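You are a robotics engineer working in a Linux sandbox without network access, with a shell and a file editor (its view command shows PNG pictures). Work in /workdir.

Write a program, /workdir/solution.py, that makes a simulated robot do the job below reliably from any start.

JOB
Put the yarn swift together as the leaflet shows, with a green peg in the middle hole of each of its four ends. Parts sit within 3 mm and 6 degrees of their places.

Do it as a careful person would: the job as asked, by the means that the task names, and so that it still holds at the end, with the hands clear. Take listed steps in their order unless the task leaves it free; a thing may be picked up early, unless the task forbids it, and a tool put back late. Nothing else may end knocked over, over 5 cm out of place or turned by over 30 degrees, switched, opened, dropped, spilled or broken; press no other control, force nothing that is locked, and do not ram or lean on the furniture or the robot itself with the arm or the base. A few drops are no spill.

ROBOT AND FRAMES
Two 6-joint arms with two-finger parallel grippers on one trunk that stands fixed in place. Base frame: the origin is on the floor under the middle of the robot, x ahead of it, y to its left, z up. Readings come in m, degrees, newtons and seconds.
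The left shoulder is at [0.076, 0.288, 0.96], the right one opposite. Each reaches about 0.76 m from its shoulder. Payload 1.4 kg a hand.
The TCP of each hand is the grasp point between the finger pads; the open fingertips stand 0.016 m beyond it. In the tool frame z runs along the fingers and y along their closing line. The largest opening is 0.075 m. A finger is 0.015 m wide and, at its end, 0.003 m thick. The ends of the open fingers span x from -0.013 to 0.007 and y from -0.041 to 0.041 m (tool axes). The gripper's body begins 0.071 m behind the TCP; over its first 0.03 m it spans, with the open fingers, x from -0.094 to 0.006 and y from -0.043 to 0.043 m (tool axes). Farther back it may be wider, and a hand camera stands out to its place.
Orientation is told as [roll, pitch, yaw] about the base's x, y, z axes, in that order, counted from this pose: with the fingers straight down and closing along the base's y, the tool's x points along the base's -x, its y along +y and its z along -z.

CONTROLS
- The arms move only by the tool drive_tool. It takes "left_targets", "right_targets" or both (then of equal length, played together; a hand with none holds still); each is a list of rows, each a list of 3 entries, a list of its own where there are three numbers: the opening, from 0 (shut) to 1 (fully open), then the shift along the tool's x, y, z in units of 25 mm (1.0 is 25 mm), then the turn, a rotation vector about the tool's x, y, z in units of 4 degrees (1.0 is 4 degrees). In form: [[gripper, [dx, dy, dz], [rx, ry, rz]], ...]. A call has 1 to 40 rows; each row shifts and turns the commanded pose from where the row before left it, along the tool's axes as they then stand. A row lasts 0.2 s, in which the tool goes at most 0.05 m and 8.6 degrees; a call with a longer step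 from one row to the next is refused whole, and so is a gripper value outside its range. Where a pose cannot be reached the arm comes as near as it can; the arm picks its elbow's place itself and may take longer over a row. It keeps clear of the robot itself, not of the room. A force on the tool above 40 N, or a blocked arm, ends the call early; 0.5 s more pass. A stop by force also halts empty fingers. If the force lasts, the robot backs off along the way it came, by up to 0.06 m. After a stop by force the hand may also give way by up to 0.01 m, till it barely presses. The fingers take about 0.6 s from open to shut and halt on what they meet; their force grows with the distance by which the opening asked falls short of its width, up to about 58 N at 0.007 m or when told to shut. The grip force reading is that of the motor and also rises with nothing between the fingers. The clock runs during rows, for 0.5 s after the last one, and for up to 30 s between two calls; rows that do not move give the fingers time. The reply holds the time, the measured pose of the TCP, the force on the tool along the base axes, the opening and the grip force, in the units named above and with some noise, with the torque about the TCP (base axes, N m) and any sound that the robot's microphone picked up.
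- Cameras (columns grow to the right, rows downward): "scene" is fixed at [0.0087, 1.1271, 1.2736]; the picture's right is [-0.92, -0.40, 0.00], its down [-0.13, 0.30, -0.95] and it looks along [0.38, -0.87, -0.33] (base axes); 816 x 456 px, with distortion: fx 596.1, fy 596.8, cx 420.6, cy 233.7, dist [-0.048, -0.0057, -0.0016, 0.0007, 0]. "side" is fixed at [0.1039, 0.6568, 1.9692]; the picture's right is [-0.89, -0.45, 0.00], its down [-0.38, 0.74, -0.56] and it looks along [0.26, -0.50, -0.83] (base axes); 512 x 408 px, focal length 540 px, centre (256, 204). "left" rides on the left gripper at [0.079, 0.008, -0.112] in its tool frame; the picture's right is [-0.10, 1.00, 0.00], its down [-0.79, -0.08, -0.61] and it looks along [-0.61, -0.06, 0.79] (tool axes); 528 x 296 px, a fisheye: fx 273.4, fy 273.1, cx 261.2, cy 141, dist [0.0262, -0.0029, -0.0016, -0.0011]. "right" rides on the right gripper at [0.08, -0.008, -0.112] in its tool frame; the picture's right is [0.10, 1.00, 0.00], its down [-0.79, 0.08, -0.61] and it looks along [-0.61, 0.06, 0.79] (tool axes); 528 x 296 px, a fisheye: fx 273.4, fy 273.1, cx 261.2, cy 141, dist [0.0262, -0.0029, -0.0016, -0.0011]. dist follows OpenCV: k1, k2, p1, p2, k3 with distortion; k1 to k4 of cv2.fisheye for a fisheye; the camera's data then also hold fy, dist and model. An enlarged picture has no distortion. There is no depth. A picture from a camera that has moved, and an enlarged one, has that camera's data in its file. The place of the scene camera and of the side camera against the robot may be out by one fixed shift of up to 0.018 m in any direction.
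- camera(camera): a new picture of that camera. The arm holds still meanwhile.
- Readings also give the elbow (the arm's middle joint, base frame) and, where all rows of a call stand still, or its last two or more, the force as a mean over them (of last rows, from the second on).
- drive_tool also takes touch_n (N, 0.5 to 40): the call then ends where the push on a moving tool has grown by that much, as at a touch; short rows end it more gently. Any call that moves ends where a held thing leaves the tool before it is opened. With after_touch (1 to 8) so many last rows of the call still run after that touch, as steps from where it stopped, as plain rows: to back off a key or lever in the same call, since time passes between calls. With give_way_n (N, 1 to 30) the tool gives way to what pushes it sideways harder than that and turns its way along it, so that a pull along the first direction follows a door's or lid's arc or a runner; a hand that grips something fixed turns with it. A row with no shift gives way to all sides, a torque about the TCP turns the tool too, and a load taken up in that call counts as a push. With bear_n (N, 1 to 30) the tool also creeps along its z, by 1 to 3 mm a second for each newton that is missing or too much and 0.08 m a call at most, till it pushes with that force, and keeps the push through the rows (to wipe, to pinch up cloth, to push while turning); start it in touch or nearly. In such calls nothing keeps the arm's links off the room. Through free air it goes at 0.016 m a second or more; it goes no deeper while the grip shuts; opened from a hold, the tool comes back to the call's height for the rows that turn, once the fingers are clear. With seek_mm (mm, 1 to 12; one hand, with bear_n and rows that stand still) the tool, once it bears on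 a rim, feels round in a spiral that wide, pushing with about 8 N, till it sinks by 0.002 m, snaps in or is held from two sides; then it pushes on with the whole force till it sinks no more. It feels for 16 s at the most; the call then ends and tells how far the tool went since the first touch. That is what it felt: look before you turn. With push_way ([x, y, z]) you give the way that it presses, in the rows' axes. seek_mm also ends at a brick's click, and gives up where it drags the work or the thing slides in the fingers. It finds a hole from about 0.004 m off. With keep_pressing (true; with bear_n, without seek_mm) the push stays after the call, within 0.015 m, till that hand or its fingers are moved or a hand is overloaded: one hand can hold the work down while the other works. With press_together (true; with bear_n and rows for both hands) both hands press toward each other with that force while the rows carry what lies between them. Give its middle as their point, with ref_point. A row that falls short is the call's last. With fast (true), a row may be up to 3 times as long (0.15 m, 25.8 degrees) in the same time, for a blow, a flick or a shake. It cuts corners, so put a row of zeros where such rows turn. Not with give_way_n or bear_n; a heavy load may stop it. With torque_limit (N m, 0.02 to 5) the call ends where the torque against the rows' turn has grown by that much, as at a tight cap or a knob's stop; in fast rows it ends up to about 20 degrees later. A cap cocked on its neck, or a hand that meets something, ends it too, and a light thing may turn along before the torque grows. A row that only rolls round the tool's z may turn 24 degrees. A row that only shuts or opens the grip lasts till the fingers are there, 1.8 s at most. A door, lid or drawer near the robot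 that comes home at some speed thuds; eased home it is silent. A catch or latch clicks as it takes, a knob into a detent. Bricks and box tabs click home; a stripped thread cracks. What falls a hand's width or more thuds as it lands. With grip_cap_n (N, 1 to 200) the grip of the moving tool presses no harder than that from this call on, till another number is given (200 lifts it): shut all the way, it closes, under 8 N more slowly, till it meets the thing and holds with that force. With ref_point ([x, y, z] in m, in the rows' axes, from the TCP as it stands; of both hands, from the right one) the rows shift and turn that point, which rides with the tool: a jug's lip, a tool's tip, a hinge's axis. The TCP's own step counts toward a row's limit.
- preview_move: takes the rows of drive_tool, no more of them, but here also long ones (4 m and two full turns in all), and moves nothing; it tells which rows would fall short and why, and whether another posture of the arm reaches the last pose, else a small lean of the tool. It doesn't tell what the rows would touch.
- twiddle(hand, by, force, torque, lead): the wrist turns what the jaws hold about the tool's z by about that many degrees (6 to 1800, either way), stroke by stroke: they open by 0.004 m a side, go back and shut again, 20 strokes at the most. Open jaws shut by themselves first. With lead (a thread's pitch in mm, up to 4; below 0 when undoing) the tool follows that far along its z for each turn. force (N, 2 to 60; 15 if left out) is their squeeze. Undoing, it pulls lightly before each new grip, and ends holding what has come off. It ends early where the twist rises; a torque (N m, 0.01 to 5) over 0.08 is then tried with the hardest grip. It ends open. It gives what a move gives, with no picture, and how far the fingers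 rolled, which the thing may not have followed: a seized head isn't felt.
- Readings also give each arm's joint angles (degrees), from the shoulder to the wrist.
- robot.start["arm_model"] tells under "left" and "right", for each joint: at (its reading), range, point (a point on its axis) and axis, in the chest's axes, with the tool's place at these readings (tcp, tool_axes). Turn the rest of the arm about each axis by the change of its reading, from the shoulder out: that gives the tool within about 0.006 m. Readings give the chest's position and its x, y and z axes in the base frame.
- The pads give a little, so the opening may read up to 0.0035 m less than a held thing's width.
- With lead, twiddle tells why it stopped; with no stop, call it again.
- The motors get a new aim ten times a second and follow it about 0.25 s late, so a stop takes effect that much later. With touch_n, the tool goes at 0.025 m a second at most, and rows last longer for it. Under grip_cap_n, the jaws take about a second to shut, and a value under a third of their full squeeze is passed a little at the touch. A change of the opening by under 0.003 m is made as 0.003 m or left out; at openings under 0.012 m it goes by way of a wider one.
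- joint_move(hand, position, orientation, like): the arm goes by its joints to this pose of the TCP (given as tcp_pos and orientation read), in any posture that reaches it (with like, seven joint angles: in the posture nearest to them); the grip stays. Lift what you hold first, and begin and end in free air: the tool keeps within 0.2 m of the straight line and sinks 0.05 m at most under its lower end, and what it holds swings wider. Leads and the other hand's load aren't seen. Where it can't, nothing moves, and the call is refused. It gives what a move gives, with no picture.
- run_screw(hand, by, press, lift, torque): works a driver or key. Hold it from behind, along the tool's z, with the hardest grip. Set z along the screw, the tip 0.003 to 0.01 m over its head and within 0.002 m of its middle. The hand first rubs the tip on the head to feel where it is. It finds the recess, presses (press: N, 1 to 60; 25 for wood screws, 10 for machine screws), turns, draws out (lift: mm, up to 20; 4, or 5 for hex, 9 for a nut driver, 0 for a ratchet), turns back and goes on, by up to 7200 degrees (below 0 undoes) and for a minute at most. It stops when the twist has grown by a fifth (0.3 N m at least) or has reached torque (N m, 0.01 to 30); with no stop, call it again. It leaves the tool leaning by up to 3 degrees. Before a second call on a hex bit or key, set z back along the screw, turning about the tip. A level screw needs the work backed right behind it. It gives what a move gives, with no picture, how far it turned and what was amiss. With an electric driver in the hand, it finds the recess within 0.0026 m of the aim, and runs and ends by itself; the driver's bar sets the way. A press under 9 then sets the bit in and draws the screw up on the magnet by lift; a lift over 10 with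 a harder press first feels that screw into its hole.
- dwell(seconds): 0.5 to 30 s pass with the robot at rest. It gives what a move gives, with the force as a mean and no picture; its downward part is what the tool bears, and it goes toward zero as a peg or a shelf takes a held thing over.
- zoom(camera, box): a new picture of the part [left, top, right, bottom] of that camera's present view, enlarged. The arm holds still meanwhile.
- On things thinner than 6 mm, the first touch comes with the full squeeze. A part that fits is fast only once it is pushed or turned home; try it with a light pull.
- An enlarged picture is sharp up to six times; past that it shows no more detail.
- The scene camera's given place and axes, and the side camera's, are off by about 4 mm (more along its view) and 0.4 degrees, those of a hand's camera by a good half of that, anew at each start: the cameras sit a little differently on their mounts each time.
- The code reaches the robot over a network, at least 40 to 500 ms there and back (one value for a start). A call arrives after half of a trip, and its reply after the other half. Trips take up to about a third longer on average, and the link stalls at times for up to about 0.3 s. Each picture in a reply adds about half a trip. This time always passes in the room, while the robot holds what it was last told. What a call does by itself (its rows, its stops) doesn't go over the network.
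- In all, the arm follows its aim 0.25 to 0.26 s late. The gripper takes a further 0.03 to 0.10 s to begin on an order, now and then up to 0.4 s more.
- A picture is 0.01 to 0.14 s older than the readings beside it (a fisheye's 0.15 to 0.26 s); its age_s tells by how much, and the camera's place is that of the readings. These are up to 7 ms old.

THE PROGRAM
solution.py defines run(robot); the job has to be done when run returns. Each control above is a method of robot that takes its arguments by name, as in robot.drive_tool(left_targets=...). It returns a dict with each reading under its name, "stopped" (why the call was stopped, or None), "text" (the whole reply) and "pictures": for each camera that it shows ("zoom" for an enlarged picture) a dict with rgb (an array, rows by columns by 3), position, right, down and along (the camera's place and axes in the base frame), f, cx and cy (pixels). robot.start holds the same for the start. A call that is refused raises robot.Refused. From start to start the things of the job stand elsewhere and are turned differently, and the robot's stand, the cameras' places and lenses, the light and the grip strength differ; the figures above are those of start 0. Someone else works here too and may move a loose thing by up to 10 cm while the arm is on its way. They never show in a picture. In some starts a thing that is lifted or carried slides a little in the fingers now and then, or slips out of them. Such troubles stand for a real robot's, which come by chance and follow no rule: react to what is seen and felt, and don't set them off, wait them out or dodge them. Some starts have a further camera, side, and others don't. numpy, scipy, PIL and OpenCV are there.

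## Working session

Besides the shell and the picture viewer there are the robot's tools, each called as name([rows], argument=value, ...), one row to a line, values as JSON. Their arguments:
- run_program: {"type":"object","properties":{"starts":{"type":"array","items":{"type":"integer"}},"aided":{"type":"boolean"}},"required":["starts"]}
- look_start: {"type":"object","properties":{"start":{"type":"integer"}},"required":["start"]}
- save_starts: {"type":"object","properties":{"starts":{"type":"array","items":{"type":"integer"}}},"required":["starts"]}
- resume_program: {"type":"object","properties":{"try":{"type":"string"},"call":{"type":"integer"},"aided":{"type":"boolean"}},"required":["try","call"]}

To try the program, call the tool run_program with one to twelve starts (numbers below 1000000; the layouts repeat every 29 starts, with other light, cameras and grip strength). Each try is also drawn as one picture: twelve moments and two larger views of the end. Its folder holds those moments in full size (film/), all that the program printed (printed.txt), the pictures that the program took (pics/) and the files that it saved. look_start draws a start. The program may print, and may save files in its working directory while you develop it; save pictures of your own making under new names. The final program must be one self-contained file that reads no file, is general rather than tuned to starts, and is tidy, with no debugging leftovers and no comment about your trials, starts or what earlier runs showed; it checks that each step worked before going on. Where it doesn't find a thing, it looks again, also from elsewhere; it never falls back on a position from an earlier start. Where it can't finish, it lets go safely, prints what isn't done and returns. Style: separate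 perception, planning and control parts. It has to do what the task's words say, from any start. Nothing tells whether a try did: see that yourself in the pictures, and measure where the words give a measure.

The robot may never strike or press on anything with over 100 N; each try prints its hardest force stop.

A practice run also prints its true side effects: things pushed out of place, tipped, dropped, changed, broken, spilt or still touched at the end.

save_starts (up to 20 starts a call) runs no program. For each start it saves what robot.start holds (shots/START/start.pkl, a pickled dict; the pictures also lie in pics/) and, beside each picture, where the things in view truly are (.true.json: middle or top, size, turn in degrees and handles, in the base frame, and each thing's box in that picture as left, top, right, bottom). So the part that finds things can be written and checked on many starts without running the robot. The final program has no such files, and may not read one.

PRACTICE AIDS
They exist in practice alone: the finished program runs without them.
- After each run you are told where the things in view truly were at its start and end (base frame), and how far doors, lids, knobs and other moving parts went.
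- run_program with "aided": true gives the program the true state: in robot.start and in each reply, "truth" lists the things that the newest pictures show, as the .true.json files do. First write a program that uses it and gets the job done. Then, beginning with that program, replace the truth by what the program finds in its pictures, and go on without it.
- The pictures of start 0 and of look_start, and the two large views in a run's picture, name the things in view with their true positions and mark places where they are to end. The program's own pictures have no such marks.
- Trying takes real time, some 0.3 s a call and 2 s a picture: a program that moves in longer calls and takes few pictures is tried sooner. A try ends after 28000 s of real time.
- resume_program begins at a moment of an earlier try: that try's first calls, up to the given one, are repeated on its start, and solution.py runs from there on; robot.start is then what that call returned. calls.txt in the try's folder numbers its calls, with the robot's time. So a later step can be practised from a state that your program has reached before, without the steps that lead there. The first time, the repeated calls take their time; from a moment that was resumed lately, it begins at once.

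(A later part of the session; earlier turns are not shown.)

```bash
cd /workdir; sed -n 1,420p src/b_perception.py
```

```text
# ======================================================================================
# Perception
# ======================================================================================

GRIPPER_GREY = 0.25     # the fingers' brightness where the table's is 1
SURE_SUPPORT, FARTHEST_VIEW = 0.76, 0.85    # what it takes to believe in a thing at first sight
NEAR_VIEW = 0.55        # from within which a thing's place is told well
MAP_STEP = 0.002
MAP_X, MAP_Y = np.arange(0.15, 0.95, MAP_STEP), np.arange(-0.75, 0.75, MAP_STEP)


def ramp(values, zero, one):
    return np.clip((values - zero) / (one - zero), 0, 1)


def likeness(rgb, colour):
    """How much each white-balanced pixel looks like the colour class, from 0 to 1."""
    logs = np.log(np.maximum(rgb, 0) + 0.01)
    red, blue, light = logs[..., 0] - logs[..., 1], logs[..., 2] - logs[..., 1], rgb[..., 1]
    if colour == WOOD:
        return ramp(blue, -0.1, -0.25) * ramp(red, -0.1, 0.03) * ramp(red + 0.35 * blue, 0.2, 0.12) \
            * ramp(light, 0.2, 0.35)
    if colour == DARK:
        return ramp(red, 0.05, 0.18) * ramp(red + 0.35 * blue, 0.04, 0.11) * ramp(light, 0.8, 0.55)
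    if colour == GREEN:
        return ramp(red, -0.15, -0.35) * ramp(blue, -0.03, -0.15)
    if colour == SHADED:
        return np.maximum(likeness(rgb, GREEN), ramp(light, 0.34, 0.24))
    if colour == SLATE:
        return ramp(blue - red, -0.2, -0.05) * ramp(red, -0.35, -0.2) * ramp(light, 0.8, 0.6)
    grey = ramp(np.hypot(red, blue), 0.22, 0.12)
    return grey * ramp(light, 0.25, 0.5) if colour == WHITE else grey * ramp(light, 1.0, 0.5)


def likenesses(rgb, colours):
    """The likeness of each column of pixels to its own colour class."""
    like = np.zeros(rgb.shape[:2])
    for colour in set(colours):
        like[:, colours == colour] = likeness(rgb[:, colours == colour], colour)
    return like


def whiteness(rgb):
    """Like the white class, but only where it is well lit."""
    return likeness(rgb, WHITE) * ramp(rgb[..., 1], 0.55, 0.9)


def camera_pose(shot):
    axes = np.array([shot["right"], shot["down"], shot["along"]]).T
    left, _, right = np.linalg.svd(axes)
    return rigid(left @ right, shot["position"])


class Picture:
    """An enlarged, distortion-free picture of a hand camera, placed in the room."""

    def __init__(self, shot, mount, tool, doubt, opening, gains=None):
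        self.tool, self.pose, self.doubt = tool, tool @ mount, doubt
        self.focal, self.centre = shot["f"], np.array([shot["cx"], shot["cy"]]) - 0.5
        raw = cv2.GaussianBlur(shot["rgb"].astype(np.float32), (0, 0), 0.6)
        self.size = np.array(raw.shape[1::-1])
        gripper = np.zeros(raw.shape[:2], np.uint8)
        for hull in gripper_hulls(opening):
            outline = np.clip(self.project(carry(tool, hull))[0], -1e5, 1e5)
            cv2.fillConvexPoly(gripper, cv2.convexHull(outline.round().astype(np.int32)), 1)
        self.gains = self._white_balance(raw, gripper) if gains is None else gains
        self.rgb = raw * self.gains
        margin = 2 * int(0.012 * self.focal) + 1
        self.clear = 1.0 - cv2.dilate(gripper, np.ones((margin, margin), np.uint8)).astype(np.float32)

    @staticmethod
    def _white_balance(raw, gripper):
        """Gains that make the grey fingers neutral and the brightest wide grey surface 1."""
        fingers = raw[cv2.erode(gripper, np.ones((25, 25), np.uint8)) > 0]
        fingers = fingers[fingers[:, 1] <= np.percentile(fingers[:, 1], 70)]
        gains = GRIPPER_GREY / np.median(fingers, axis=0)
        seen = (raw * gains)[(gripper == 0) & (whiteness(raw * gains) > 0.5)]
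        if len(seen) > 0.1 * gripper.size:
            gains = gains / np.percentile(seen[:, 1], 70)
        return gains.astype(np.float32)

    @property
    def eye(self):
        return self.pose[:3, 3]

    def moved(self, motion):
        other = copy.copy(self)
        other.tool, other.pose = motion @ self.tool, motion @ self.pose
        return other

    def project(self, points):
        """Pixels and depths of points of the room."""
        local = (points - self.eye) @ self.pose[:3, :3]
        depth = local[..., 2]
        return local[..., :2] / np.maximum(depth, 0.005)[..., None] * self.focal + self.centre, depth

    def remoteness(self, point):
        """How far a point seems to shift over the table for each radian that the camera errs."""
        sight = self.eye - point
        return np.linalg.norm(sight) / max(unit(sight)[2], 0.4)

    def sample(self, image, pixels):
        pixels = pixels.astype(np.float32)
        return cv2.remap(image, pixels[..., 0], pixels[..., 1], cv2.INTER_LINEAR)

    def shows(self, points, border=2.0):
        pixels, depth = self.project(points)
        inside = (depth > 0.02) & np.all((pixels > border) & (pixels < self.size - 1 - border), axis=-1)
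        return inside & (self.sample(self.clear, pixels[None])[0] > 0.99)

    def from_above(self, image, height):
        """The image laid on the level plane at this height, and where the plane is in view."""
        x, y = np.meshgrid(MAP_X, MAP_Y, indexing="ij")
        pixels, depth = self.project(np.stack([x, y, np.full_like(x, height)], axis=-1))
        seen = (self.sample(self.clear, pixels) > 0.99) & (depth > 0.02)
        return self.sample(image.astype(np.float32), pixels), seen.astype(np.float32)


@dataclass
class Item:
    """A part at a pose; spread tells how far it may be from there."""
    shape: Shape
    pose: np.ndarray
    spread: np.ndarray = field(default_factory=lambda: spread(5, 3, 2, 4))
    held: bool = False
    pivot: np.ndarray = field(default_factory=lambda: np.zeros(3))  # the point that it would turn about
    support: float = 0.0    # the share of its outline that the picture bears out
    merit: float = 0.0      # edge points borne out around its middle, less those that are not
    seen: int = 0           # outline points in view
    remoteness: float = 0.0     # of the view that it was seen in
    leaning: np.ndarray = None  # the further step, in its own axes, that the picture alone asks for
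    doubt: np.ndarray = None    # the covariance of that step

    @property
    def place(self):
        return self.pose[:3, 3]

    @property
    def reach(self):
        """How far from the item's edges to look for those of the picture."""
        if self.held:
            return 1.6 * self.spread[2]
        return np.clip(1.6 * self.spread[1], 0.004, 0.03 if self.shape is BOARD else 0.014 if self.shape.boxes else 0.01)

    @property
    def found(self):
        return self.seen >= 25 and self.support >= 0.55

    def moved(self, motion):
        return replace(self, pose=motion @ self.pose)


def nearest_gap(points, things):
    return min([item.shape.distance(carry(inverse(item.pose), points)).min() for item in things], default=1.0)


def visible_edges(picture, item, scene):
    """The item's edge samples that the picture should show, with a flag for outline edges."""
    eye = carry(inverse(item.pose), picture.eye)
    edges = item.shape.outline(eye)
    sight = unit(eye - edges["point"])
    one, other = (edges["face"] * sight).sum(axis=1), (edges["other_face"] * sight).sum(axis=1)
    outline = (one * other < 0) & ~edges["hole"]
    steep = np.minimum(one, other) > np.where(edges["colour"] == SHADED, 0.08, 0.3)
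    keep = np.where(edges["hole"], one > 0.15, outline | steep)
    keep &= picture.shows(carry(item.pose, edges["point"]))
    edges, outline = edges[keep], outline[keep]
    lifted = edges["point"] + 0.0002 * (edges["face"] + edges["other_face"])
    lifted[edges["hole"]] += 0.002 * edges["face"][edges["hole"]]
    lifted[(edges["colour"] == GREEN) & (lifted[:, 2] < 0.006), 2] = 0.006     # a peg's shoulder never sinks into its seat
    keep = np.ones(len(edges), bool)
    for body in scene:
        local = inverse(body.pose)
        keep &= ~body.shape.hides(carry(local @ item.pose, lifted), carry(local, picture.eye))
    return edges[keep], outline[keep]


def edge_frames(picture, pose, edges):
    """Each edge sample's pixel, its direction there, and the outward direction across it."""
    points, rotation = carry(pose, edges["point"]), pose[:3, :3]
    pixels = picture.project(points)[0]
    along = unit(picture.project(points + 1e-4 * edges["tangent"] @ rotation.T)[0] - pixels)
    outward = np.where(edges["hole"][:, None], edges["other_face"], edges["face"] + edges["other_face"])
    lean = picture.project(points + 1e-4 * outward @ rotation.T)[0] - pixels
    across = along[:, ::-1] * (1, -1)
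    return pixels, along, across * np.where((across * lean).sum(axis=1) < 0, -1, 1)[:, None]


def slide(picture, items, scene, reach=0.024):
    """How well the items' outlines show at best, and the motion over the table that brings them there."""
    samples = []
    for item in items:
        edges, outline = visible_edges(picture, item, scene)
        edges = edges[(outline | edges["hole"]) & (edges["colour"] == item.shape.colour)]
        samples.append((edges, carry(item.pose, edges["point"]), edge_frames(picture, item.pose, edges)[2]))
    edges, points, across = (np.concatenate(part) for part in zip(*samples))
    if len(edges) < 10:
        return 0.0, np.eye(4)
    edges, points, across = (part[::1 + len(part) // 120] for part in (edges, points, across))
    steps = np.arange(-reach, reach + 0.001, 0.002)
    shifts = np.array(list(itertools.product(steps, steps, [0.0])))
    best = (-1.0, None)
    for yaw in np.arange(-6, 6.1, 1.5) if items[0].shape.boxes else [0.0]:
        turned = swayed(items[0].place, np.radians([0, 0, 0, 0, 0, yaw]))
        pixels = picture.project(carry(turned, points) + shifts[:, None])[0]
        inner, outer = (picture.sample(picture.rgb, pixels + way * across) for way in (-2.5, 2.5))
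        lighter = inner.mean(axis=2) - outer.mean(axis=2)
        contrast = np.linalg.norm(inner - outer, axis=2) / (0.15 + np.minimum(inner, outer).mean(axis=2))
        kind = np.where(edges["hole"], lighter > 0, 1.3 - likenesses(outer, edges["colour"]))
        score = np.sqrt(np.minimum(contrast, 0.4)) * kind * likenesses(inner, edges["colour"])
        score = (score * picture.sample(picture.clear, pixels)).mean(axis=1)
        score *= 1 - 0.15 * np.linalg.norm(shifts, axis=1) / reach - 0.01 * abs(yaw)
        if score.max() > best[0]:
            best = score.max(), shift(*shifts[score.argmax()]) @ turned
    return best


@dataclass
class Match:
    """Edge samples of a part, each with the picture's edge that was found for it."""
    edges: np.ndarray
    outline: np.ndarray     # whether the sample is on the part's outline
    targets: np.ndarray     # pixels
    across: np.ndarray
    valid: np.ndarray
    likeness: np.ndarray    # of the pixels on the part's side
    contrast: np.ndarray


def match_edges(picture, pose, edges, outline, reach):
    """For each edge sample, the best fitting image edge within reach pixels across it."""
    pixels, along, across = edge_frames(picture, pose, edges)
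    steps = np.arange(-reach - 2, reach + 2.01, 0.5)
    track = pixels[:, None] + steps[:, None] * across[:, None]
    colours = sum(picture.sample(picture.rgb, track + side * along[:, None]) for side in (-1, 0, 1)) / 3
    clear = picture.sample(picture.clear, track) > 0.99
    like = likenesses(colours.swapaxes(0, 1), edges["colour"]).T
    slope = np.linalg.norm(colours[:, 2:] - colours[:, :-2], axis=2)[:, 2:-2]
    light = colours.mean(axis=2)
    inner, outer = like[:, :-8], like[:, 8:]
    darker = light[:, :-8] - light[:, 8:]
    kind = np.where(outline[:, None], 1.15 - outer, 0.3)
    kind[(outline & (edges["colour"] == SHADED))[:, None] & (outer > 0.5)] = 0.0
    kind = np.where(edges["hole"][:, None], darker > 0, kind) * (inner + 0.05)
    here = slope[:, 1:-1]
    contrast = here / (0.15 + np.minimum(light[:, :-8], light[:, 8:]))
    peak = (here >= slope[:, :-2]) & (here >= slope[:, 2:]) & (contrast > 0.035) & clear[:, 4:-4]
    score = peak * np.sqrt(contrast) * kind * np.exp(-(steps[4:-4] / reach)**2)
    best, rows = score.argmax(axis=1), np.arange(len(edges))
    before, at, after = (slope[rows, best + k] for k in range(3))
    offset = steps[best + 4] + 0.25 * (before - after) / np.minimum(before - 2 * at + after, -1e-9)
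    valid = (score[rows, best] > 0) & (abs(offset) < reach + 1)
    targets = pixels + np.where(valid, offset, 0)[:, None] * across
    return Match(edges, outline, targets, across, valid, inner[rows, best], contrast[rows, best])


def edge_equations(picture, points, match):
    """Pixel misses, and how they change as each point moves through the room."""
    (pixels, depth), targets, across = picture.project(points), match.targets, match.across
    slant = (pixels - picture.centre) / picture.focal
    gradient = np.c_[across, -(across * slant).sum(axis=1)] * (picture.focal / depth)[:, None]
    return ((pixels - targets) * across).sum(axis=1), gradient @ picture.pose[:3, :3].T


def lever(pose, points, gradient):
    return np.c_[gradient @ pose[:3, :3], np.cross(points - pose[:3, 3], gradient) @ pose[:3, :3]]


def shared_errors(match, points):
    """Ways in which many edge samples err alike, one to a column, each at its usual size in pixels.

    Blur and shadow shift whole edges, above all those on the table, and a peg's flats alter its girth.
    """
    edges = match.edges
    kinds = edges["kind"][:, None] == np.unique(edges["kind"])
    on_table = points[:, 2] < TABLE + 0.002
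    girth = (edges["colour"] == GREEN) & (abs(edges["tangent"][:, 2]) > 0.9)
    return np.c_[kinds * np.where(on_table, 0.6, 0.25)[:, None], 0.25 * match.outline, girth]


def fit(picture, items, others=()):
    """Moves the camera and the items, each within its doubt, until their edges match.

    Others only hide things. Returns the corrected picture and the moved items.
    """
    prior = block_diag(np.linalg.inv(picture.doubt), *[np.diag(item.spread**-2) for item in items])
    state = np.zeros(len(prior))

    def placed():
        sway = swayed(picture.tool[:3, 3], state[:6])
        return picture.moved(sway), [
            replace(item, pose=(sway if item.held else np.eye(4)) @ item.pose @ swayed(item.pivot, own),
                    support=0.0, seen=0)
            for item, own in zip(items, state[6:].reshape(-1, 6))]

    widest = np.array([item.reach * picture.focal / np.linalg.norm(item.place - picture.eye)
                       for item in items]).clip(3, 40)
    for radii in np.round(np.vstack([widest, np.geomspace(widest, 2, 6), np.full(len(items), 2)])):
        view, current = placed()
        matches, evidence = {}, {}
        for k, item in enumerate(current):
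            edges, outline = visible_edges(view, item, current + list(others))
            if len(edges):
                matches[k] = match_edges(view, item.pose, edges, outline, radii[k])
        for _ in range(3):
            normal, pull = prior.copy(), -prior @ state
            for k, match in matches.items():
                points = carry(current[k].pose, match.edges["point"])
                miss, gradient = edge_equations(view, points, match)
                rows = np.c_[lever(shift(*view.tool[:3, 3]), points, gradient) * (0 if items[k].held else -1),
                             lever(current[k].pose @ shift(*items[k].pivot), points, gradient)]
                scale = max(0.5, radii[k] / 4)
                weight = match.valid / (1 + (miss / scale)**2)**1.5 / (4 * scale**2)
                shared = shared_errors(match, points)
                felt = shared.T * weight
                weighted = rows.T * weight - (felt @ rows).T @ np.linalg.solve(felt @ shared + np.eye(len(felt)), felt)
                columns = np.r_[:6, 6 * k + 6:6 * k + 12]
                normal[np.ix_(columns, columns)] += weighted @ rows
                pull[columns] -= weighted @ miss
                evidence[k] = weighted[6:] @ rows[:, 6:], -weighted[6:] @ miss
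            state = state + np.linalg.solve(normal, pull)
            view, current = placed()
    view.doubt = np.linalg.inv(normal)[:6, :6]
    for k, (information, pull) in evidence.items():
        current[k].doubt = np.linalg.inv(information + np.diag(spread(50, 50, 30, 30)**-2))
        current[k].leaning = current[k].doubt @ pull
        judge(view, current[k], matches[k])
    return view, current


def judge(picture, item, match):
    """Notes how well the picture bears the item out, by its weaker kind of edges."""
    edges = match.edges
    near = match.valid & (abs(edge_equations(picture, carry(item.pose, edges["point"]), match)[0]) < 1.2)
    coloured = match.likeness > 0.25
    good = near & (coloured | (match.contrast > 0.12) | (edges["colour"] == STEEL))
    telling = match.outline | edges["hole"]
    lengthwise = abs(edges["tangent"][:, np.subtract(*item.shape.bounds()).argmin()]) > 0.9999
    shares = [good[group].mean() for group in (telling & lengthwise, telling & ~lengthwise) if group.sum() >= 8]
    item.support = (0.7 * min(shares, default=0.0) + 0.3 * max(shares, default=0.0)) \
        * ramp((good & coloured).sum() / max(good.sum(), 1), 0.05, 0.3)
    item.seen = int(telling.sum())
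    item.remoteness = picture.remoteness(item.place)
    middle = abs(edges["point"][:, 0]) < 0.021
    item.merit = (good & middle).sum() - 2.0 * (telling & middle & ~good).sum()


def peaks(score, threshold, gap, count):
    """Map cells of the best scores, at least gap apart."""
    score, found = score.copy(), []
    while len(found) < count and score.max() > threshold:
        i, j = np.unravel_index(score.argmax(), score.shape)
        found.append((i, j))
        cv2.circle(score, (int(j), int(i)), int(gap / MAP_STEP), -1.0, -1)
    return found


def spot_slabs(picture, like, length, width, height, count=4):
    """Level poses at which a rectangle of this likeness and size may lie, best first."""
    like, seen = picture.from_above(like, height)
    evidence = cv2.resize((2 * like - 1) * seen, None, fx=0.5, fy=0.5, interpolation=cv2.INTER_AREA)
    rows, columns = evidence.shape
    side = int(np.hypot(rows, columns)) + 1
    inner = [int(size / MAP_STEP / 4) * 2 + 1 for size in (length, width)]
    outer = [inner[0] + 10, inner[1] + 6]
    best, best_yaw = np.full(evidence.shape, -1, np.float32), np.zeros(evidence.shape)
    for yaw in range(-90, 90, 3):
        warp = cv2.getRotationMatrix2D((columns / 2, rows / 2), -yaw, 1)
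        warp[:, 2] += (side / 2 - columns / 2, side / 2 - rows / 2)
        turned = cv2.warpAffine(evidence, warp, (side, side))
        core, whole = (cv2.boxFilter(turned, -1, tuple(size[::-1]), normalize=False) for size in (inner, outer))
        ring = np.prod(outer) - np.prod(inner)
        score = 0.6 * core / np.prod(inner) - 0.4 * (whole - core) / ring
        score = cv2.warpAffine(score, warp, (columns, rows), flags=cv2.INTER_LINEAR | cv2.WARP_INVERSE_MAP)
        best_yaw[score > best], best = yaw, np.maximum(score, best)
    best = cv2.resize(best, None, fx=2, fy=2, interpolation=cv2.INTER_CUBIC)
    return [level(MAP_X[i], MAP_Y[j], height, best_yaw[i // 2, j // 2])
            for i, j in peaks(best, 0.35, max(0.03, width), count)]


def spot_discs(picture, height, count=4):
    """Level poses at which a white ring with a dark hole may lie, best first."""
    light, seen = picture.from_above(np.log(picture.rgb[..., 1] + 0.05), height)
    white = picture.from_above(whiteness(picture.rgb), height)[0]
    radius = np.hypot(*np.mgrid[-18:19, -18:19]) * MAP_STEP

    def mean(image, near, far):
        kernel = ((radius >= near) & (radius <= far)).astype(np.float32)
        return cv2.filter2D(image, -1, kernel / kernel.sum())

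    face = mean(light, 0.009, 0.019)
    blotchy = np.sqrt(np.maximum(mean(light**2, 0.009, 0.019) - face**2, 0))
    score = np.minimum(face - mean(light, 0, 0.003), 0.5) + np.minimum(face - mean(light, 0.027, 0.034), 0.3)
    score = (score - 3 * blotchy) * (mean(white * seen, 0.009, 0.019) > 0.8) * seen
    return [level(MAP_X[i], MAP_Y[j], height) for i, j in peaks(score, 0.12, 0.03, count)]


def spot_pegs(picture, height, count=6):
    """Poses at which a peg may stand with its shoulder at this height, best first."""
    green = likeness(picture.rgb, GREEN)

    def layer(z):
        like, seen = picture.from_above(green, height + z)
        return cv2.blur((2 * like - 1) * seen, (5, 5))

    body = np.mean([layer(z) for z in np.linspace(0.005, PEG_LENGTH - 0.005, 6)], axis=0)
    ends = np.mean([layer(z) for z in (-0.022, -0.014, PEG_LENGTH + 0.014)], axis=0)
    return [level(MAP_X[i], MAP_Y[j], height) for i, j in peaks(0.7 * body - 0.3 * ends, 0.55, 0.04, count)]


def spot(picture, shape):
    """Guesses at where things of this shape are in the picture."""
    if shape is BOARD:
        like = np.max([likeness(picture.rgb, colour) for colour in (SLATE, WOOD, DARK, GREEN)], axis=0)
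        return [Item(shape, pose, spread(100, 1, 0.3, 15))
                for pose in spot_slabs(picture, like, *BOARD_SIZE[:2], TABLE + BOARD_SIZE[2], count=3)]
    if shape is DISC:
        return [Item(shape, raised(pose, -DISC_HEIGHT / 2), spread(100, 4, 4, 0.01))
                for pose in spot_discs(picture, TABLE + 0.016)]
    if shape is SEATED_PEG:
```

```bash
cd /workdir; sed -n 420,810p src/b_perception.py; cat dev/z_debug.py
```

```text
    if shape is SEATED_PEG:
        return [Item(shape, pose, spread(100, 1, 1, 0.01))
                for height in (SOCKET_TOP, 2 * BAR_HEIGHT + DISC_HEIGHT) for pose in spot_pegs(picture, TABLE + height)]
    if shape is PEG:
        poses = spot_slabs(picture, likeness(picture.rgb, GREEN), PEG_LENGTH, 2 * PEG_RADIUS, TABLE + 0.011)
        return [Item(shape, pose @ turn("z", yaw) @ LYING @ shift(z=-PEG_LENGTH / 2), spread((5, 100), 100, (10, 4), 0.01))
                for pose in poses for yaw in (0, 180)]
    length = 2 * shape.bounds()[1][0]
    return [Item(shape, raised(pose, -0.005), spread(100, 8, (0.5, 2), 15))
            for pose in spot_slabs(picture, likeness(picture.rgb, shape.colour), length, BAR_WIDTH, TABLE + 0.022)]


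PEGS = ("first peg", "second peg", "third peg", "fourth peg")
BOARDS = ("one board", "other board")
FEET, ARMS = ("base", "cross foot"), ("lower arm", "upper arm")
STAND = (*FEET, "disc")
SHAPES = {**dict.fromkeys(BOARDS, BOARD), "base": BASE, "cross foot": FOOT, "lower arm": LOWER_ARM,
          "upper arm": UPPER_ARM_BAR, **dict.fromkeys(PEGS, SEATED_PEG), "disc": DISC}
TWINS = {BASE: FOOT, FOOT: BASE, LOWER_ARM: UPPER_ARM_BAR, UPPER_ARM_BAR: LOWER_ARM}


class Scene:
    """Where the things were last seen."""

    def __init__(self):
        self.things = {}
        self.lost = {}      # where things were last known to be before they went missing
        self.built = {}     # the parts of the swift so far, each with its place on the base
        self.swift = None   # the base's pose, as all the parts on its pin tell it
        self.spin = 0.0     # how far the arms have turned on the pin
        self.sockets = []   # those that pegs were taken from
        self.other_hand = []    # the hand that is not at work, while it is near the swift

    def besides(self, *names):
        return [item for name, item in self.things.items() if name not in names] + self.sockets + self.other_hand

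    def boards(self):
        return [self.things[name] for name in BOARDS if name in self.things]

    def obstacles(self, *names):
        """The things but these, and the room that the seated pegs would sweep if the arms turned."""
        pegs = [self.place_of(name) for name in PEGS if name in self.built]
        sweep = [Item(PEGS_SWEEP, level(*self.swift[:2, 3], pose[2, 3])) for pose in pegs[:1]]
        return self.besides(*names) + sweep

    def place_of(self, name):
        return self.swift @ turn("z", 0.0 if name in STAND else self.spin) @ self.built[name]

    def slopes(self):
        """For each arm on the pin, the way in which it rises and how steeply."""
        return {name: self.things[name].pose[:3, 0] * self.things[name].pose[2, 0] for name in ARMS if name in self.built}

    def expected(self, name):
        """The thing as remembered; set exactly level if it seems to rest as it should."""
        item = self.things[name]
        if item.held:
            return item
        if item.shape is PEG:
            return Item(PEG, item.pose, spread((2, 5), 5, (4, 2), 0.01))
        x, y, z = item.place
        on_board = nearest_gap([(x, y, TABLE + 0.003)], self.boards()) < 0
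        if item.shape is BOARD:
            rest, lean = TABLE + BOARD_SIZE[2], 0.4
        elif item.shape is DISC:
            rest, lean = TABLE + on_board * BOARD_SIZE[2] + DISC_HEIGHT / 2, 0.3
        elif item.shape.boxes:
            rest, lean = TABLE + on_board * RAIL_TOP + BAR_HEIGHT / 2, 0.1
        else:
            rest, lean = TABLE + SOCKET_TOP, 1.2
        yaw = 3 if item.shape.boxes else 0.01
        if name in self.built:
            rocks = name not in STAND and "upper arm" in self.built
            return Item(item.shape, self.place_of(name), spread(3, 0.4, max(lean, 1.0 * rocks), yaw))
        if lean_of(item.pose) < 2.5 and z < rest + 0.004 + 0.01 * item.remoteness:
            return Item(item.shape, level(x, y, rest, yaw_of(item.pose)), spread(5, 0.4, lean, yaw))
        return Item(item.shape, item.pose, spread(5, 3, (1, 2) if item.shape.boxes else 3, yaw))

    def update(self, items, unsure=()):
        """Remembers the items; hidden parts of the swift follow those that were seen."""
        self.things.update(items)
        on_pin = {name: items[name] for name in self.built if name in items and name not in (*PEGS, *unsure)}
        if not on_pin:
            return

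        def turned(names):
            turns = [wrap(yaw_of(on_pin[name].pose) - yaw_of(self.place_of(name)), 180)
                     for name in names if name in on_pin]
            return np.mean(turns) if turns else 0.0

        weights = [item.pose[:2, :2] @ np.linalg.inv(item.doubt)[:2, :2] @ item.pose[:2, :2].T
                   for item in on_pin.values()]
        centre = np.linalg.solve(sum(weights), sum(w @ item.place[:2] for w, item in zip(weights, on_pin.values())))
        self.swift = level(*centre, self.swift[2, 3], yaw_of(self.swift) + turned(FEET))
        self.spin += turned(ARMS)
        self.arrange(set(self.built) - set(items))

    def settle(self, name):
        self.things[name] = replace(self.things[name], pose=self.expected(name).pose)

    def reorient(self, name, spin):
        """Turns a part's frame about its axis, by an angle that leaves the part looking the same."""
        self.things[name] = replace(self.things[name], pose=self.things[name].pose @ turn("z", spin))
        if name in self.built:
            self.built[name] = self.built[name] @ turn("z", spin)

    def arrange(self, names):
        for name in names:
            self.things[name] = replace(self.things[name], pose=self.place_of(name))


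class Reckoning:
    """A Kalman filter over both arms' errors and the things' places (x, y and yaw).

    A thing seen from two postures shows how the arm errs, and that in turn corrects the places
    of all the things that this arm has seen.
    """
    ARM_DOUBT = np.array([0.5, 0.8, 0.8, 4, 2, 4, 2.5, 2.5, 2.5, 25, 25, 25, 1, 1, 2, 0.3, 0.2, 0.2])
    TIP_DOUBT = 0.004       # the readings are much truer in position than in orientation
    PLANAR = [0, 1, 5]
    UNKNOWN, RESTLESS = spread(100, 0, 0, 30)[PLANAR], spread(0.7, 0, 0, 0.3)[PLANAR]

    def __init__(self, arms, scene):
        self.arms, self.scene = arms, scene
        self.joints = {arm.side: np.zeros(6) for arm in arms}
        blocks = {arm.side: self._arm_doubt(arm) for arm in arms}
        blocks.update(dict.fromkeys(SHAPES, np.diag(self.UNKNOWN**2)))
        self.covariance = block_diag(*blocks.values())
        ends = np.cumsum([len(block) for block in blocks.values()])
        self.slots = {name: np.arange(end - len(blocks[name]), end) for name, end in zip(blocks, ends)}

    def _arm_doubt(self, arm):
        doubt = np.diag(self.ARM_DOUBT**2)
        slope = arm.sensitivity(shift(*ARM_ROOT[arm.side] + (0.38, 0, -0.1)) @ pointing(10))[:3]
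        gain = doubt @ slope.T @ np.linalg.inv(slope @ doubt @ slope.T + self.TIP_DOUBT**2 * np.eye(3))
        return doubt - gain @ slope @ doubt

    def _fade(self, slots, kept, sizes):
        self.covariance[slots] *= kept
        self.covariance[:, slots] *= kept
        self.covariance[slots, slots] += np.square(sizes)

    def forget(self, name):
        self._fade(self.slots[name], 0.0, self.UNKNOWN)

    def expect(self, arm, read):
        """The tool's likely true pose at a new reading, and the covariance of that."""
        joints, slots = joints_of(arm.side, read)[0], self.slots[arm.side]
        kept = 0.98 * np.exp(-np.linalg.norm(joints - self.joints[arm.side]) / 60)
        sway = self.ARM_DOUBT[arm.SWAY] * (1 + (arm.joint_errors(read)[2] / 12)**2)
        self._fade(slots[arm.SWAY], kept, sway * np.sqrt(1 - kept**2))
        arm.errors[arm.SWAY] *= kept
        self.joints[arm.side] = joints
        slope = arm.sensitivity(read)
        doubt = slope @ self.covariance[np.ix_(slots, slots)] @ slope.T
        return arm.true_pose(read), doubt + np.diag(spread(0.1, 0.1, 0.01, 0.01)**2)

    def learn(self, arm, read, tool, items, guesses):
        """Takes in items as a picture with the tool at this pose shows them, and as they were expected."""
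        guesses = dict(guesses)
        for name, item in sorted(items.items(), key=lambda pair: pair[1].remoteness):
            built = name in self.scene.built
            if item.held or item.shape is PEG or built and name in PEGS:
                continue
            mark = "base" if built else name
            self._fade(self.slots[mark], 1.0, self.RESTLESS)
            for moved in (False, True):
                if moved:
                    self.forget(mark)
                seen = item.moved(arm.true_pose(read) @ inverse(tool))
                change = self._update(*self._surprise(arm, read, mark, seen, guesses[name], built and name in ARMS))
                if change is not None:
                    self._apply(change, guesses)
                    break

    def _surprise(self, arm, read, mark, seen, guess, spins):
        """How the thing as seen differs from the guess: the difference, its slope and its noise."""
        axes = block_diag(seen.pose[:3, :3], seen.pose[:3, :3])
        loose = guess.spread.copy()
        loose[self.PLANAR] = 0.0005, 0.0005, 0.003 if seen.shape.boxes and not spins else 1.0
        lever = np.eye(6)
        lever[:3, 3:] = np.cross(np.eye(3), seen.place - arm.true_pose(read)[:3, 3]).T
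        slope = np.zeros((6, len(self.covariance)))
        slope[:, self.slots[arm.side]] = -lever @ arm.sensitivity(read)
        slope[self.PLANAR, self.slots[mark]] = 1.0
        return (sway_between(guess.pose, seen.pose) + axes @ seen.leaning, slope,
                axes @ (seen.doubt + np.diag(loose**2)) @ axes.T)

    def _update(self, surprise, slope, noise):
        """The change that explains the surprise, or None if that is beyond belief."""
        weight = np.linalg.inv(slope @ self.covariance @ slope.T + noise)
        if surprise @ weight @ surprise > 25:
            return None
        gain = self.covariance @ slope.T @ weight
        self.covariance -= gain @ slope @ self.covariance
        self.covariance = (self.covariance + self.covariance.T) / 2
        return gain @ surprise

    def _apply(self, change, guesses):
        def motion(mark, pivot):
            x, y, yaw = change[self.slots[mark]]
            return swayed(pivot, (x, y, 0, 0, 0, yaw))

        scene = self.scene
        for arm in self.arms:
            arm.errors += change[self.slots[arm.side]]
        swift = motion("base", scene.swift[:3, 3]) if scene.built else None
        for things in (scene.things, guesses):
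            for name, item in things.items():
                things[name] = item.moved(swift if name in scene.built else motion(name, item.place))
        if scene.built:
            scene.swift = swift @ scene.swift


class Sighting:
    """What one picture shows: the items found in it, and its camera as corrected by them."""

    def __init__(self, picture, scene):
        self.picture, self.scene, self.items = picture, scene, {}

    def _cover(self, names):
        things = {**self.scene.things, **self.items}
        return [item for name, item in things.items() if name not in names and item.shape is not BOARD] + self.scene.other_hand

    def _accept(self, picture, items):
        motion = picture.pose @ inverse(self.picture.pose)
        self.items = {**{name: item.moved(motion) for name, item in self.items.items()}, **items}
        self.picture = picture

    def in_view(self, item):
        return self.picture.shows(carry(item.pose, item.shape.edges["point"])).mean()

    def recognise(self, guesses, unsure=()):
        """Confirms the guesses; if they fit poorly, tries whether the camera is lower or higher than told."""
        resting = [name for name, item in guesses.items() if not item.held and name not in unsure
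                   and self.in_view(item) > (0.1 if name in self.scene.built else 0.5)]
        best, most = None, -np.inf
        for lift in (0.0, -0.006, 0.006):
            trial, motion = copy.copy(self), shift(z=lift)
            trial.picture = self.picture.moved(motion)
            trial.confirm({name: item.moved(motion) if item.held else item for name, item in guesses.items()}, unsure)
            found = [trial.items[name] for name in resting if name in trial.items]
            evidence = sum(item.seen * (item.support - 0.5) for item in found)
            if evidence > 1.15 * most + 10:
                best, most = trial, evidence
                if not resting or evidence > 0.38 * sum(item.seen for item in found):
                    break
        self.picture, self.items = best.picture, best.items

    def confirm(self, guesses, unsure=()):
        """Fits the guesses together and keeps those that the picture bears out."""
        guesses = {name: item for name, item in guesses.items() if self.in_view(item) > 0.1}
        swift = [name for name in self.scene.built if name in guesses]
        loose = [[name] for name, item in guesses.items()
                 if name not in swift and not item.held and item.shape is not BOARD]
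        guesses.update({name: self._better_hold(name, item) for name, item in guesses.items() if item.held})
        for group in [swift] * bool(swift) + loose:
            others = self._cover(guesses) + [item for name, item in guesses.items() if name not in group]
            guesses.update(zip(group, self._better_start([guesses[name] for name in group], others)))
        for name in set(unsure) & set(guesses):
            guess, others = guesses[name], self._cover(guesses) + [guesses[other] for other in guesses if other != name]
            wide = replace(guess, spread=guess.spread * (3, 3, 2, 2, 2, 2))
            starts = [wide.moved(shift(z=height)) for height in (0.0, 0.006, 0.012)]
            guesses[name] = self._best_of(guess, starts, others)
        while guesses:
            picture, items = fit(self.picture, list(guesses.values()), self._cover(guesses))
            found = {name: item for name, item in zip(guesses, items) if item.found}
            if len(found) == len(guesses):
                return self._accept(picture, found)
            guesses = {name: guesses[name] for name in found}

    def _better_start(self, guesses, others):
        """The guesses as they are, or shifted over the table together if that fits better."""
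        motion = slide(self.picture, guesses, guesses + others)[1]
        slid = [guess.moved(motion) for guess in guesses]
        distance, angle = apart(guesses[0].pose, slid[0].pose)
        if distance < 0.003 and angle < 1:
            return guesses

        def borne_out(start):
            items = fit(self.picture, start, others)[1]
            return sum(item.support * item.seen for item in items) / (10 + sum(item.seen for item in items))

        return max(guesses, slid, key=borne_out)

    def _better_hold(self, name, guess):
        """The guess at a held part, allowing for it to have pivoted, slid or been centred between the fingers."""
        tool, others = self.picture.tool, self._cover([name])
        loose = replace(guess, spread=guess.spread * (2, 2, 4, 2, 2, 2))
        starts = [loose.moved(shift(z=-sink) @ tool @ turn("y", pivot) @ inverse(tool))
                  for pivot in (0, 4, -4, 8, -8, 13, -13, 19, -19, 26, -26) for sink in (0.0, 0.006, 0.012)]
        starts[1:1] = [loose.moved(shift(*aside * tool[:3, 1])) for aside in (0.0025, -0.0025, 0.005, -0.005)]
        return self._best_of(guess, starts, others)

    def _best_of(self, guess, starts, others):
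        """The guess, at the pose of the first fit that is well borne out, or else of the best nearby."""
        def worth(item):
            distance, angle = apart(guess.pose, item.pose)
            return item.found * (item.support - 5 * distance - 0.003 * angle) * np.sqrt(item.seen)

        best = guess
        for count, start in enumerate([guess, *starts]):
            best = max(best, fit(self.picture, [start], others)[1][0], key=worth)
            if best.support > max(0.78, 0.94 - 0.08 * count):
                break
        return replace(guess, pose=best.pose)

    def find_swift(self):
        """Puts the scene's swift where the picture shows it, however it was shifted or its arms spun."""
        scene = self.scene
        stand, rotor = ([name for name in scene.built if (name in STAND) == low] for low in (True, False))

        def best_motion(names, centres, widest, reach):
            items, pivot = [scene.expected(name) for name in names], scene.swift[:3, 3]
            trials = []
            for centre, yaw in itertools.product(centres, np.arange(-widest, widest + 1, 12)):
                jump = swayed(pivot, (*centre[:2] - pivot[:2], 0, 0, 0, np.radians(yaw)))
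                moved = [item.moved(jump) for item in items]
                score, motion = slide(self.picture, moved, moved + self._cover(names), reach)
                trials.append((score * (1 - abs(yaw) / 900), motion @ jump))
            return max(trials, key=lambda trial: trial[0])[1]

        top = scene.things[(rotor or stand)[0]]
        likely = spot_slabs(self.picture, likeness(self.picture.rgb, top.shape.colour),
                            2 * top.shape.bounds()[1][0], BAR_WIDTH, top.place[2] + BAR_HEIGHT / 2)
        centres = [pose[:3, 3] for pose in [scene.swift, *likely]
                   if np.linalg.norm((pose - scene.swift)[:2, 3]) < 0.16
                   and all(np.linalg.norm(pose[:2, 3] - item.place[:2]) > 0.03 for item in self._cover(scene.built)
                           if not item.held)]
        scene.swift = best_motion(rotor or stand, centres, 180 if set(rotor) & set(PEGS) else 84, 0.012) @ scene.swift
        scene.arrange(scene.built)
        if rotor:
            scene.swift, scene.spin = scene.swift @ turn("z", scene.spin), 0.0
            yaw = yaw_of(best_motion(stand, [scene.swift[:3, 3]], 84, 0.002))
            scene.swift, scene.spin = scene.swift @ turn("z", yaw), -yaw
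            scene.arrange(scene.built)

    def is_twin(self, name, item):
        """Whether the middle of this bar looks more like that of its look-alike."""
        if item.shape not in TWINS:
            return False
        twin = Item(TWINS[item.shape], item.pose, spread(1, 1, 0.3, 0.3))
        own = replace(twin, shape=item.shape)
        merits = [fit(self.picture, [guess], self._cover([name]))[1][0].merit for guess in (own, twin)]
        return merits[1] >= merits[0]

    def in_line(self, first, second):
        """Whether one of two things hides the other's middle."""
        return any(front.shape.hides(carry(inverse(front.pose) @ back.pose, [np.mean(back.shape.bounds(), axis=0)]),
                                     carry(inverse(front.pose), self.picture.eye))[0]
                   for front, back in ((first, second), (second, first)))

    def _tilts(self):
        """The picture with its camera as told and, while that is in much doubt, tilted either way."""
        sizes, axes = np.linalg.eigh(self.picture.doubt[3:5, 3:5])
        step = np.r_[0, 0, 0, np.sqrt(sizes[-1]) * axes[:, -1], 0]
        counts = (0, 1, -1, 2, -2) if sizes[-1] > np.radians(2)**2 else (0,)
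        return [self.picture.moved(swayed(self.picture.tool[:3, 3], count * step)) for count in counts]

    def discover(self, name):
        """Searches the whole picture for a thing; returns whether it is there."""
        shape = SHAPES[name]
        best = (SURE_SUPPORT - 0.1 * (shape is DISC), None)     # the disc is as light as the table
        taken = [item for other, item in {**self.scene.things, **self.items}.items()
                 if other != name and item.shape.colour == shape.colour]
        gap = 0.15 if shape is BOARD else 0.025 if shape.boxes else 0.05
        for picture in self._tilts():
            for guess in spot(picture, shape) + (spot(picture, PEG) if name in self.scene.lost and name in PEGS else []):
                trial = copy.copy(self)
                trial._accept(picture, {})
                if picture.remoteness(guess.place) > FARTHEST_VIEW or trial.in_view(guess) < 0.4 \
                        or any(np.linalg.norm(guess.place[:2] - other.place[:2]) < gap for other in taken):
                    continue
                trial.confirm({name: guess})
                item = trial.items.get(name)
                if trial.picture is not picture and item.support > best[0] and trial._plainly_shows(name, taken):
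                    best = item.support, trial
            if best[0] > 0.92:
                break
        if best[1]:
            self.picture, self.items = best[1].picture, best[1].items
        return bool(best[1])

    def _plainly_shows(self, name, alike):
        """Whether enough of a thing is in view to tell it from its look-alikes."""
        item = self.items[name]
        return self.in_view(item) > (0.5 if item.shape is BOARD else 0.7) and self.picture.shows(item.place[None])[0] \
            and not any(self.in_line(item, other) for other in alike) and not self.is_twin(name, item)


# ---- development tracing (not part of the final program)
import pickle as _pickle, time as _time, traceback as _tb, io as _io, base64 as _b64, zlib as _zl
_LOG = open("trace.txt", "w")
_REC, _LOOKS = [], {}
_STATE = dict(call=0, t=0.0, last={})
def _p(*a): print(*a, file=_LOG, flush=True)
def _f(v, n=1): return "[" + " ".join(f"{x:.{n}f}" for x in np.ravel(v)) + "]"
def _d(a, b):
    e = untwist(inverse(a) @ b); return _f(e[:3] * 1000) + _f(np.degrees(e[3:]))
class _Robot:
    def __init__(self, robot): self._r, self.start, self.Refused = robot, robot.start, robot.Refused
    def __getattr__(self, name):
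        def call(**kw):
            r = getattr(self._r, name)(**kw)
            _STATE["call"] += 1; _STATE["t"] = r.get("time_s", _STATE["t"]); _STATE["last"] = r
            keep = {k: v for k, v in r.items() if k not in ("pictures", "text", "arm_model")}
            keep["pictures"] = {c: {k: v for k, v in p.items() if k != "rgb"} for c, p in (r.get("pictures") or {}).items()}
            _REC.append((name, kw, keep))
            for line in r.get("text", "").splitlines():
                if "sound" in line or "heard" in line or "stopped" in line or "short" in line: _p("   !!", _STATE["call"], line[:200])
            return r
        return call
def _dumps(obj):
    names = {id(v): k for k, v in globals().items() if isinstance(v, Shape) or isinstance(v, type) and v.__module__ == Shape.__module__}
    class P(_pickle.Pickler):
        def persistent_id(s, o): return "robot" if isinstance(o, _Robot) else names.get(id(o))
    f = _io.BytesIO(); P(f, 4).dump(obj); return _zl.compress(f.getvalue())
def _loads(blob, robot):
    class U(_pickle.Unpickler):
        def persistent_load(s, k): return robot if k == "robot" else globals()[k]
    return U(_io.BytesIO(_zl.decompress(blob))).load()
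def _wrap(cls, name, before=None, after=None):
    inner = getattr(cls, name)
    def outer(self, *a, **k):
        if before: before(self, *a, **k)
        out = inner(self, *a, **k)
        if after: after(self, out, *a, **k)
        return out
    setattr(cls, name, outer)
_SHORT = {"one board": "B1", "other board": "B2", "base": "ba", "cross foot": "ft", "lower arm": "lo", "upper arm": "up", "disc": "di",
          "first peg": "p1", "second peg": "p2", "third peg": "p3", "fourth peg": "p4"}
_TRUE = {"base": "swift base", "cross foot": "dark cross foot", "disc": "bearing disc", "lower arm": "swift arm", "upper arm": "swift arm"}
def _off(name, item):
    c = [t["centre"][:2] for t in _STATE["last"].get("truth") or [] if t["name"].endswith(_TRUE.get(name) or ("yarn peg" if "peg" in name else "board"))]
    return min((item.place[:2] - np.array(x) for x in c), key=np.linalg.norm) * 1000 if c else None
def _mis(self, step):
    m = Misfit.of(self.scene.things[step.name], self.seat(step))
    return f"h{1000 * m.height:.1f} m{_f(1000 * (turn('z', 180 - yaw_of(self.hand.pose))[:2, :2] @ m.miss))} l{m.lean:.1f} t{m.twist:.1f}"
def _looked(self, seen, *a, **k):
    th, step = self.scene.things, _STATE.get("step")
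    if self.load and step and self.load.name != step.name: step = _STATE.get("steps", {}).get(self.load.name, step)
    s = " ".join(f"{_SHORT.get(n, n)}{min(99, th[n].support * 100):.0f}" for n in th if n in seen)
    offs = [o for o in (_off(n, th[n]) for n in seen) if o is not None]
    if offs: s += " W" + _f(np.median(offs, axis=0), 0)
    if step and step.name in seen and self.scene.swift is not None:
        if self.load or k.get("unsure"): s += " " + _mis(self, step)
        if self.load and step.name in PEGS: s += f" above{1000 * Misfit.of(th[step.name], self.level_seat(step)).height:.1f}"
        if self.load and apart(self.load.pose, inverse(self.load.plan.grip.tool))[1] > 2.5: s += " hand" + _d(inverse(self.load.plan.grip.tool), self.load.pose)
        if not self.load and not k.get("unsure") and "plan" in _STATE: s += " grasp" + _d(th[step.name].pose, self.hand.pose @ inverse(_STATE["plan"].grip.tool))
    if self.load and getattr(self.load, "slopes", None) and self.load.name in PEGS:
        s += " dt" + _f([np.degrees((v - self.load.slopes[n]) @ th[n].pose[:3, 0]) if n in seen else 9 for n, v in self.scene.slopes().items()], 2)
    if "lower arm" in self.scene.built and abs(self.scene.spin) > 1: s += f" spin{self.scene.spin:.1f}"
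    if k.get("swift_lost"): s += " SWIFT" + _f(self.scene.swift[:2, 3], 3) + f"y{yaw_of(self.scene.swift):.0f}"
    if k.get("missing"):
        s += "\n      " + " ".join(f"{_SHORT[n]}{_f(th[n].place, 3)}y{yaw_of(th[n].pose):.0f}l{lean_of(th[n].pose):.1f}" for n in k["missing"] if n in th)
    _p(f"  #{_STATE['call']} {self.hand.side[0]} {s}")
def _looking(self, *a, **k): _LOOKS[_STATE["call"] + 1] = _dumps((self, a, k, _STATE.get("step")))
_wrap(Workplace, "look", before=_looking, after=_looked)
def _taking(self, step, plan, *a, **k):
    _STATE["plan"], name = plan, step.name
    _STATE.setdefault("steps", {})[name] = step
    _p(f"TAKE {name} #{_STATE['call']} t={_STATE['t']} {plan.arm.side} tilt {lean_of(plan.grip.tool):.0f} x{plan.grip.tool[0,3]*1000:.0f} spins {plan.spin} {plan.seat_spin} cost {plan.cost:.0f} at {_f(self.scene.things[name].place, 3)}")
_wrap(Builder, "take", before=_taking)
def _performing(self, step):
    _STATE.update(step=step); _STATE.pop("plan", None)
    if step.name not in self.scene.built:
        _LOOKS[-_STATE["call"]] = _dumps((self, (), {}, step))
        _p(f"STEP {step.name} #{_STATE['call']} seat {_f(self.seat(step)[:3,3],3)} yaw {yaw_of(self.seat(step)):.0f} errors", *[_f(a.errors[:6]) + _f(a.errors[9:12], 0) for a in self.arms])
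_wrap(Builder, "perform", before=_performing)
for _n in ("search", "search_swift", "survey", "dive", "sink", "plug_in", "let_go", "recover", "lose", "drag", "set_down", "steady", "put_back", "ease_off"):
    _wrap(Builder, _n, before=lambda self, *a, _n=_n, **k: _p("   >", _n, *[_f(1000 * (x[:3, 3] if x.ndim == 2 else x)) if isinstance(x, np.ndarray) else _f(1000 * x.way) + _f(lean_of(x.tool)) if isinstance(x, Drag) else f"{x.arm.side} tilt {lean_of(x.grip.tool):.0f} spin {x.spin}" if isinstance(x, Transfer) else x for x in a if not isinstance(x, Step)]))
_wrap(Hand, "stir", after=lambda self, out, r: _p(f"    stir {1000 * r:.1f}"))
_wrap(Hand, "press", after=lambda self, out, point, force: _p(f"    press {force:.0f}"))
_wrap(Hand, "nudge", after=lambda self, out, *a, **k: _p(f"     nudge err{_f((self.pose - a[0])[:3, 3] * 1000)} lag{_f(self.lag[:3] * 1000)} F{_f(_STATE['last'][self.side + '_force'], 0)} w{self.opening*1000:.1f}"))
_wrap(Hand, "shut_softly", after=lambda self, out: _p(f"     jaw soft -> {self.opening*1000:.1f}"))
_wrap(Hand, "set_opening", after=lambda self, out, o: _p(f"     jaw {o*1000:.0f} -> {self.opening*1000:.1f}"))
def print(*a, _print=print, **k):
    _print(*a, **k)
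    if "file" not in k: _p("SAID", *a)
_run, _RESUME = run, None
def run(robot):
    t0 = _time.time(); wrapped = _Robot(robot)
    if _RESUME:
        state = _loads(_b64.b64decode(_RESUME), wrapped)[0]
        Builder.__init__ = lambda self, robot: vars(self).update(vars(state))
        vars(state).setdefault("helper", None); vars(state.scene).setdefault("other_hand", [])
        if hasattr(state, "steps") and isinstance(state.steps[0].handles[0], str):
            by = {s.name: s for s in state.steps}
            for s in state.steps: s.handles = tuple(by[n] for n in s.handles)
    try: _run(wrapped)
    except Exception:
        _p(_tb.format_exc()); raise
    finally:
        _p(f"END real {_time.time() - t0:.0f}s cpu {_time.process_time():.0f}s calls {_STATE['call']}")
        _pickle.dump(dict(start=robot.start, calls=_REC, looks=_LOOKS), open("rec.pkl", "wb"))
```

```bash
cd /workdir; grep -l "peg has slipped" runs/*/trace.txt | while read f; do d=$(dirname $f); echo "== $d: $(grep -c 'SAID' $f) $(grep SAID $f | tail -1 | cut -c1-100)"; done; cat dev/sm.py | head -40
```

```text
== runs/027_start12: 7 SAID Not finished: could not find the first peg, second peg, third peg.
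== runs/027_start2: 4 SAID Not finished: could not find the swift.
"""sm.py RUN [starts] : one line per step"""
import sys,glob,re
for f in sorted(glob.glob(f'/workdir/runs/{sys.argv[1]}_start*/trace.txt'),key=lambda f:int(re.search(r'start(\d+)',f)[1])):
    s=re.search(r'start(\d+)',f)[1]
    if sys.argv[2:] and s not in sys.argv[2:]: continue
    out=f'== {s}:'; cur=None; W=[]
    for l in open(f):
        if l.startswith('STEP'): m=re.match(r'STEP (.*) #(\d+)',l); out+=' | '+(m[1][:2]+m[1].split()[-1][0] if ' ' in m[1] else m[1][:2])+'#'+m[2]+' '
        elif l.startswith('TAKE'): m=re.search(r'(left|right) tilt (\d+).*cost (\d+)',l); out+=m[1][0].upper()+m[2]+(f'c{m[3]}' if int(m[3])>15 else '')
        elif '> dive' in l: out+='d'
        elif 'stir' in l: out+='s'
        elif l.startswith('SAID'): out+=' <'+l[5:].strip().replace('Trying again: ','')[:60]+'> '
        elif '> lose' in l: out+=' LOSE '
        elif '> search_swift' in l: out+=' SS '
        elif '> survey' in l and '|' in out: out+=' SURVEY '
        elif l.startswith('END') or 'Error' in l: out+=' '+l.strip()
        m=re.search(r'W\[(\S+) (\S+)\]',l)
        if m: W.append(max(abs(float(m[1])),abs(float(m[2]))))
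    print(out[:900],'Wmax',max(W[4:] or [0]))
```

```bash
cd /workdir; for r in runs/0[3-5]*; do [ -f $r/trace.txt ] && grep -H "slipped\|left the tool\|leaves the tool" $r/trace.txt | cut -c1-170; done | head -60
```

```text
runs/034_start11/trace.txt:   !! 54 stopped in row 5 (left hand): the held thing left the tool; the commanded pose is now the measured one
runs/034_start11/trace.txt:SAID Trying again: the left hand was stopped (stopped in row 5 (left hand): the held thing left the tool; the commanded pose is now the measure
runs/035_start16/trace.txt:   !! 142 stopped in row 9 (left hand): the held thing left the tool; the commanded pose is now the measured one
runs/035_start16/trace.txt:SAID Trying again: the left hand was stopped (stopped in row 9 (left hand): the held thing left the tool; the commanded pose is now the measure
runs/035_start33/trace.txt:   !! 185 stopped in row 7 (left hand): the held thing left the tool; the commanded pose is now the measured one
runs/035_start33/trace.txt:SAID Trying again: the left hand was stopped (stopped in row 7 (left hand): the held thing left the tool; the commanded pose is now the measure
runs/040_start14/trace.txt:   !! 78 stopped in row 5 (right hand): the held thing left the tool; the commanded pose is now the measured one
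runs/040_start14/trace.txt:SAID Trying again: the right hand was stopped (stopped in row 5 (right hand): the held thing left the tool; the commanded pose is now the measu
runs/040_start34/trace.txt:   !! 243 stopped in row 1 (left hand): the held thing left the tool; the commanded pose is now the measured one
runs/040_start34/trace.txt:SAID Trying again: the left hand was stopped (stopped in row 1 (left hand): the held thing left the tool; the commanded pose is now the measure
runs/040_start42/trace.txt:   !! 148 stopped in row 7 (left hand): the held thing left the tool; the commanded pose is now the measured one
runs/040_start42/trace.txt:SAID Trying again: the left hand was stopped (stopped in row 7 (left hand): the held thing left the tool; the commanded pose is now the measure
runs/041_start41/trace.txt:   !! 53 stopped in row 7 (right hand): the held thing left the tool; the commanded pose is now the measured one
runs/041_start41/trace.txt:SAID Trying again: the right hand was stopped (stopped in row 7 (right hand): the held thing left the tool; the commanded pose is now the measu
runs/045_start58/trace.txt:   !! 128 stopped in row 6 (left hand): the held thing left the tool; the commanded pose is now the measured one
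runs/045_start58/trace.txt:SAID Trying again: the left hand was stopped (stopped in row 6 (left hand): the held thing left the tool; the commanded pose is now the measure
runs/045_start66/trace.txt:   !! 23 stopped in row 13 (left hand): the held thing left the tool; the commanded pose is now the measured one
runs/045_start66/trace.txt:SAID Trying again: the left hand was stopped (stopped in row 13 (left hand): the held thing left the tool; the commanded pose is now the measur
runs/046_start74/trace.txt:   !! 320 stopped in row 11 (right hand): the held thing left the tool; the commanded pose is now the measured one
runs/046_start74/trace.txt:SAID Trying again: the right hand was stopped (stopped in row 11 (right hand): the held thing left the tool; the commanded pose is now the meas
runs/049_start89/trace.txt:   !! 148 stopped in row 12 (left hand): the held thing left the tool; the commanded pose is now the measured one
runs/049_start89/trace.txt:SAID Trying again: the left hand was stopped (stopped in row 12 (left hand): the held thing left the tool; the commanded pose is now the measur
runs/049_start95/trace.txt:   !! 119 stopped in row 7 (left hand): the held thing left the tool; the commanded pose is now the measured one
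runs/049_start95/trace.txt:SAID Trying again: the left hand was stopped (stopped in row 7 (left hand): the held thing left the tool; the commanded pose is now the measure
runs/050_start104/trace.txt:   !! 27 stopped in row 13 (left hand): the held thing left the tool; the commanded pose is now the measured one
runs/050_start104/trace.txt:SAID Trying again: the left hand was stopped (stopped in row 13 (left hand): the held thing left the tool; the commanded pose is now the measu
```

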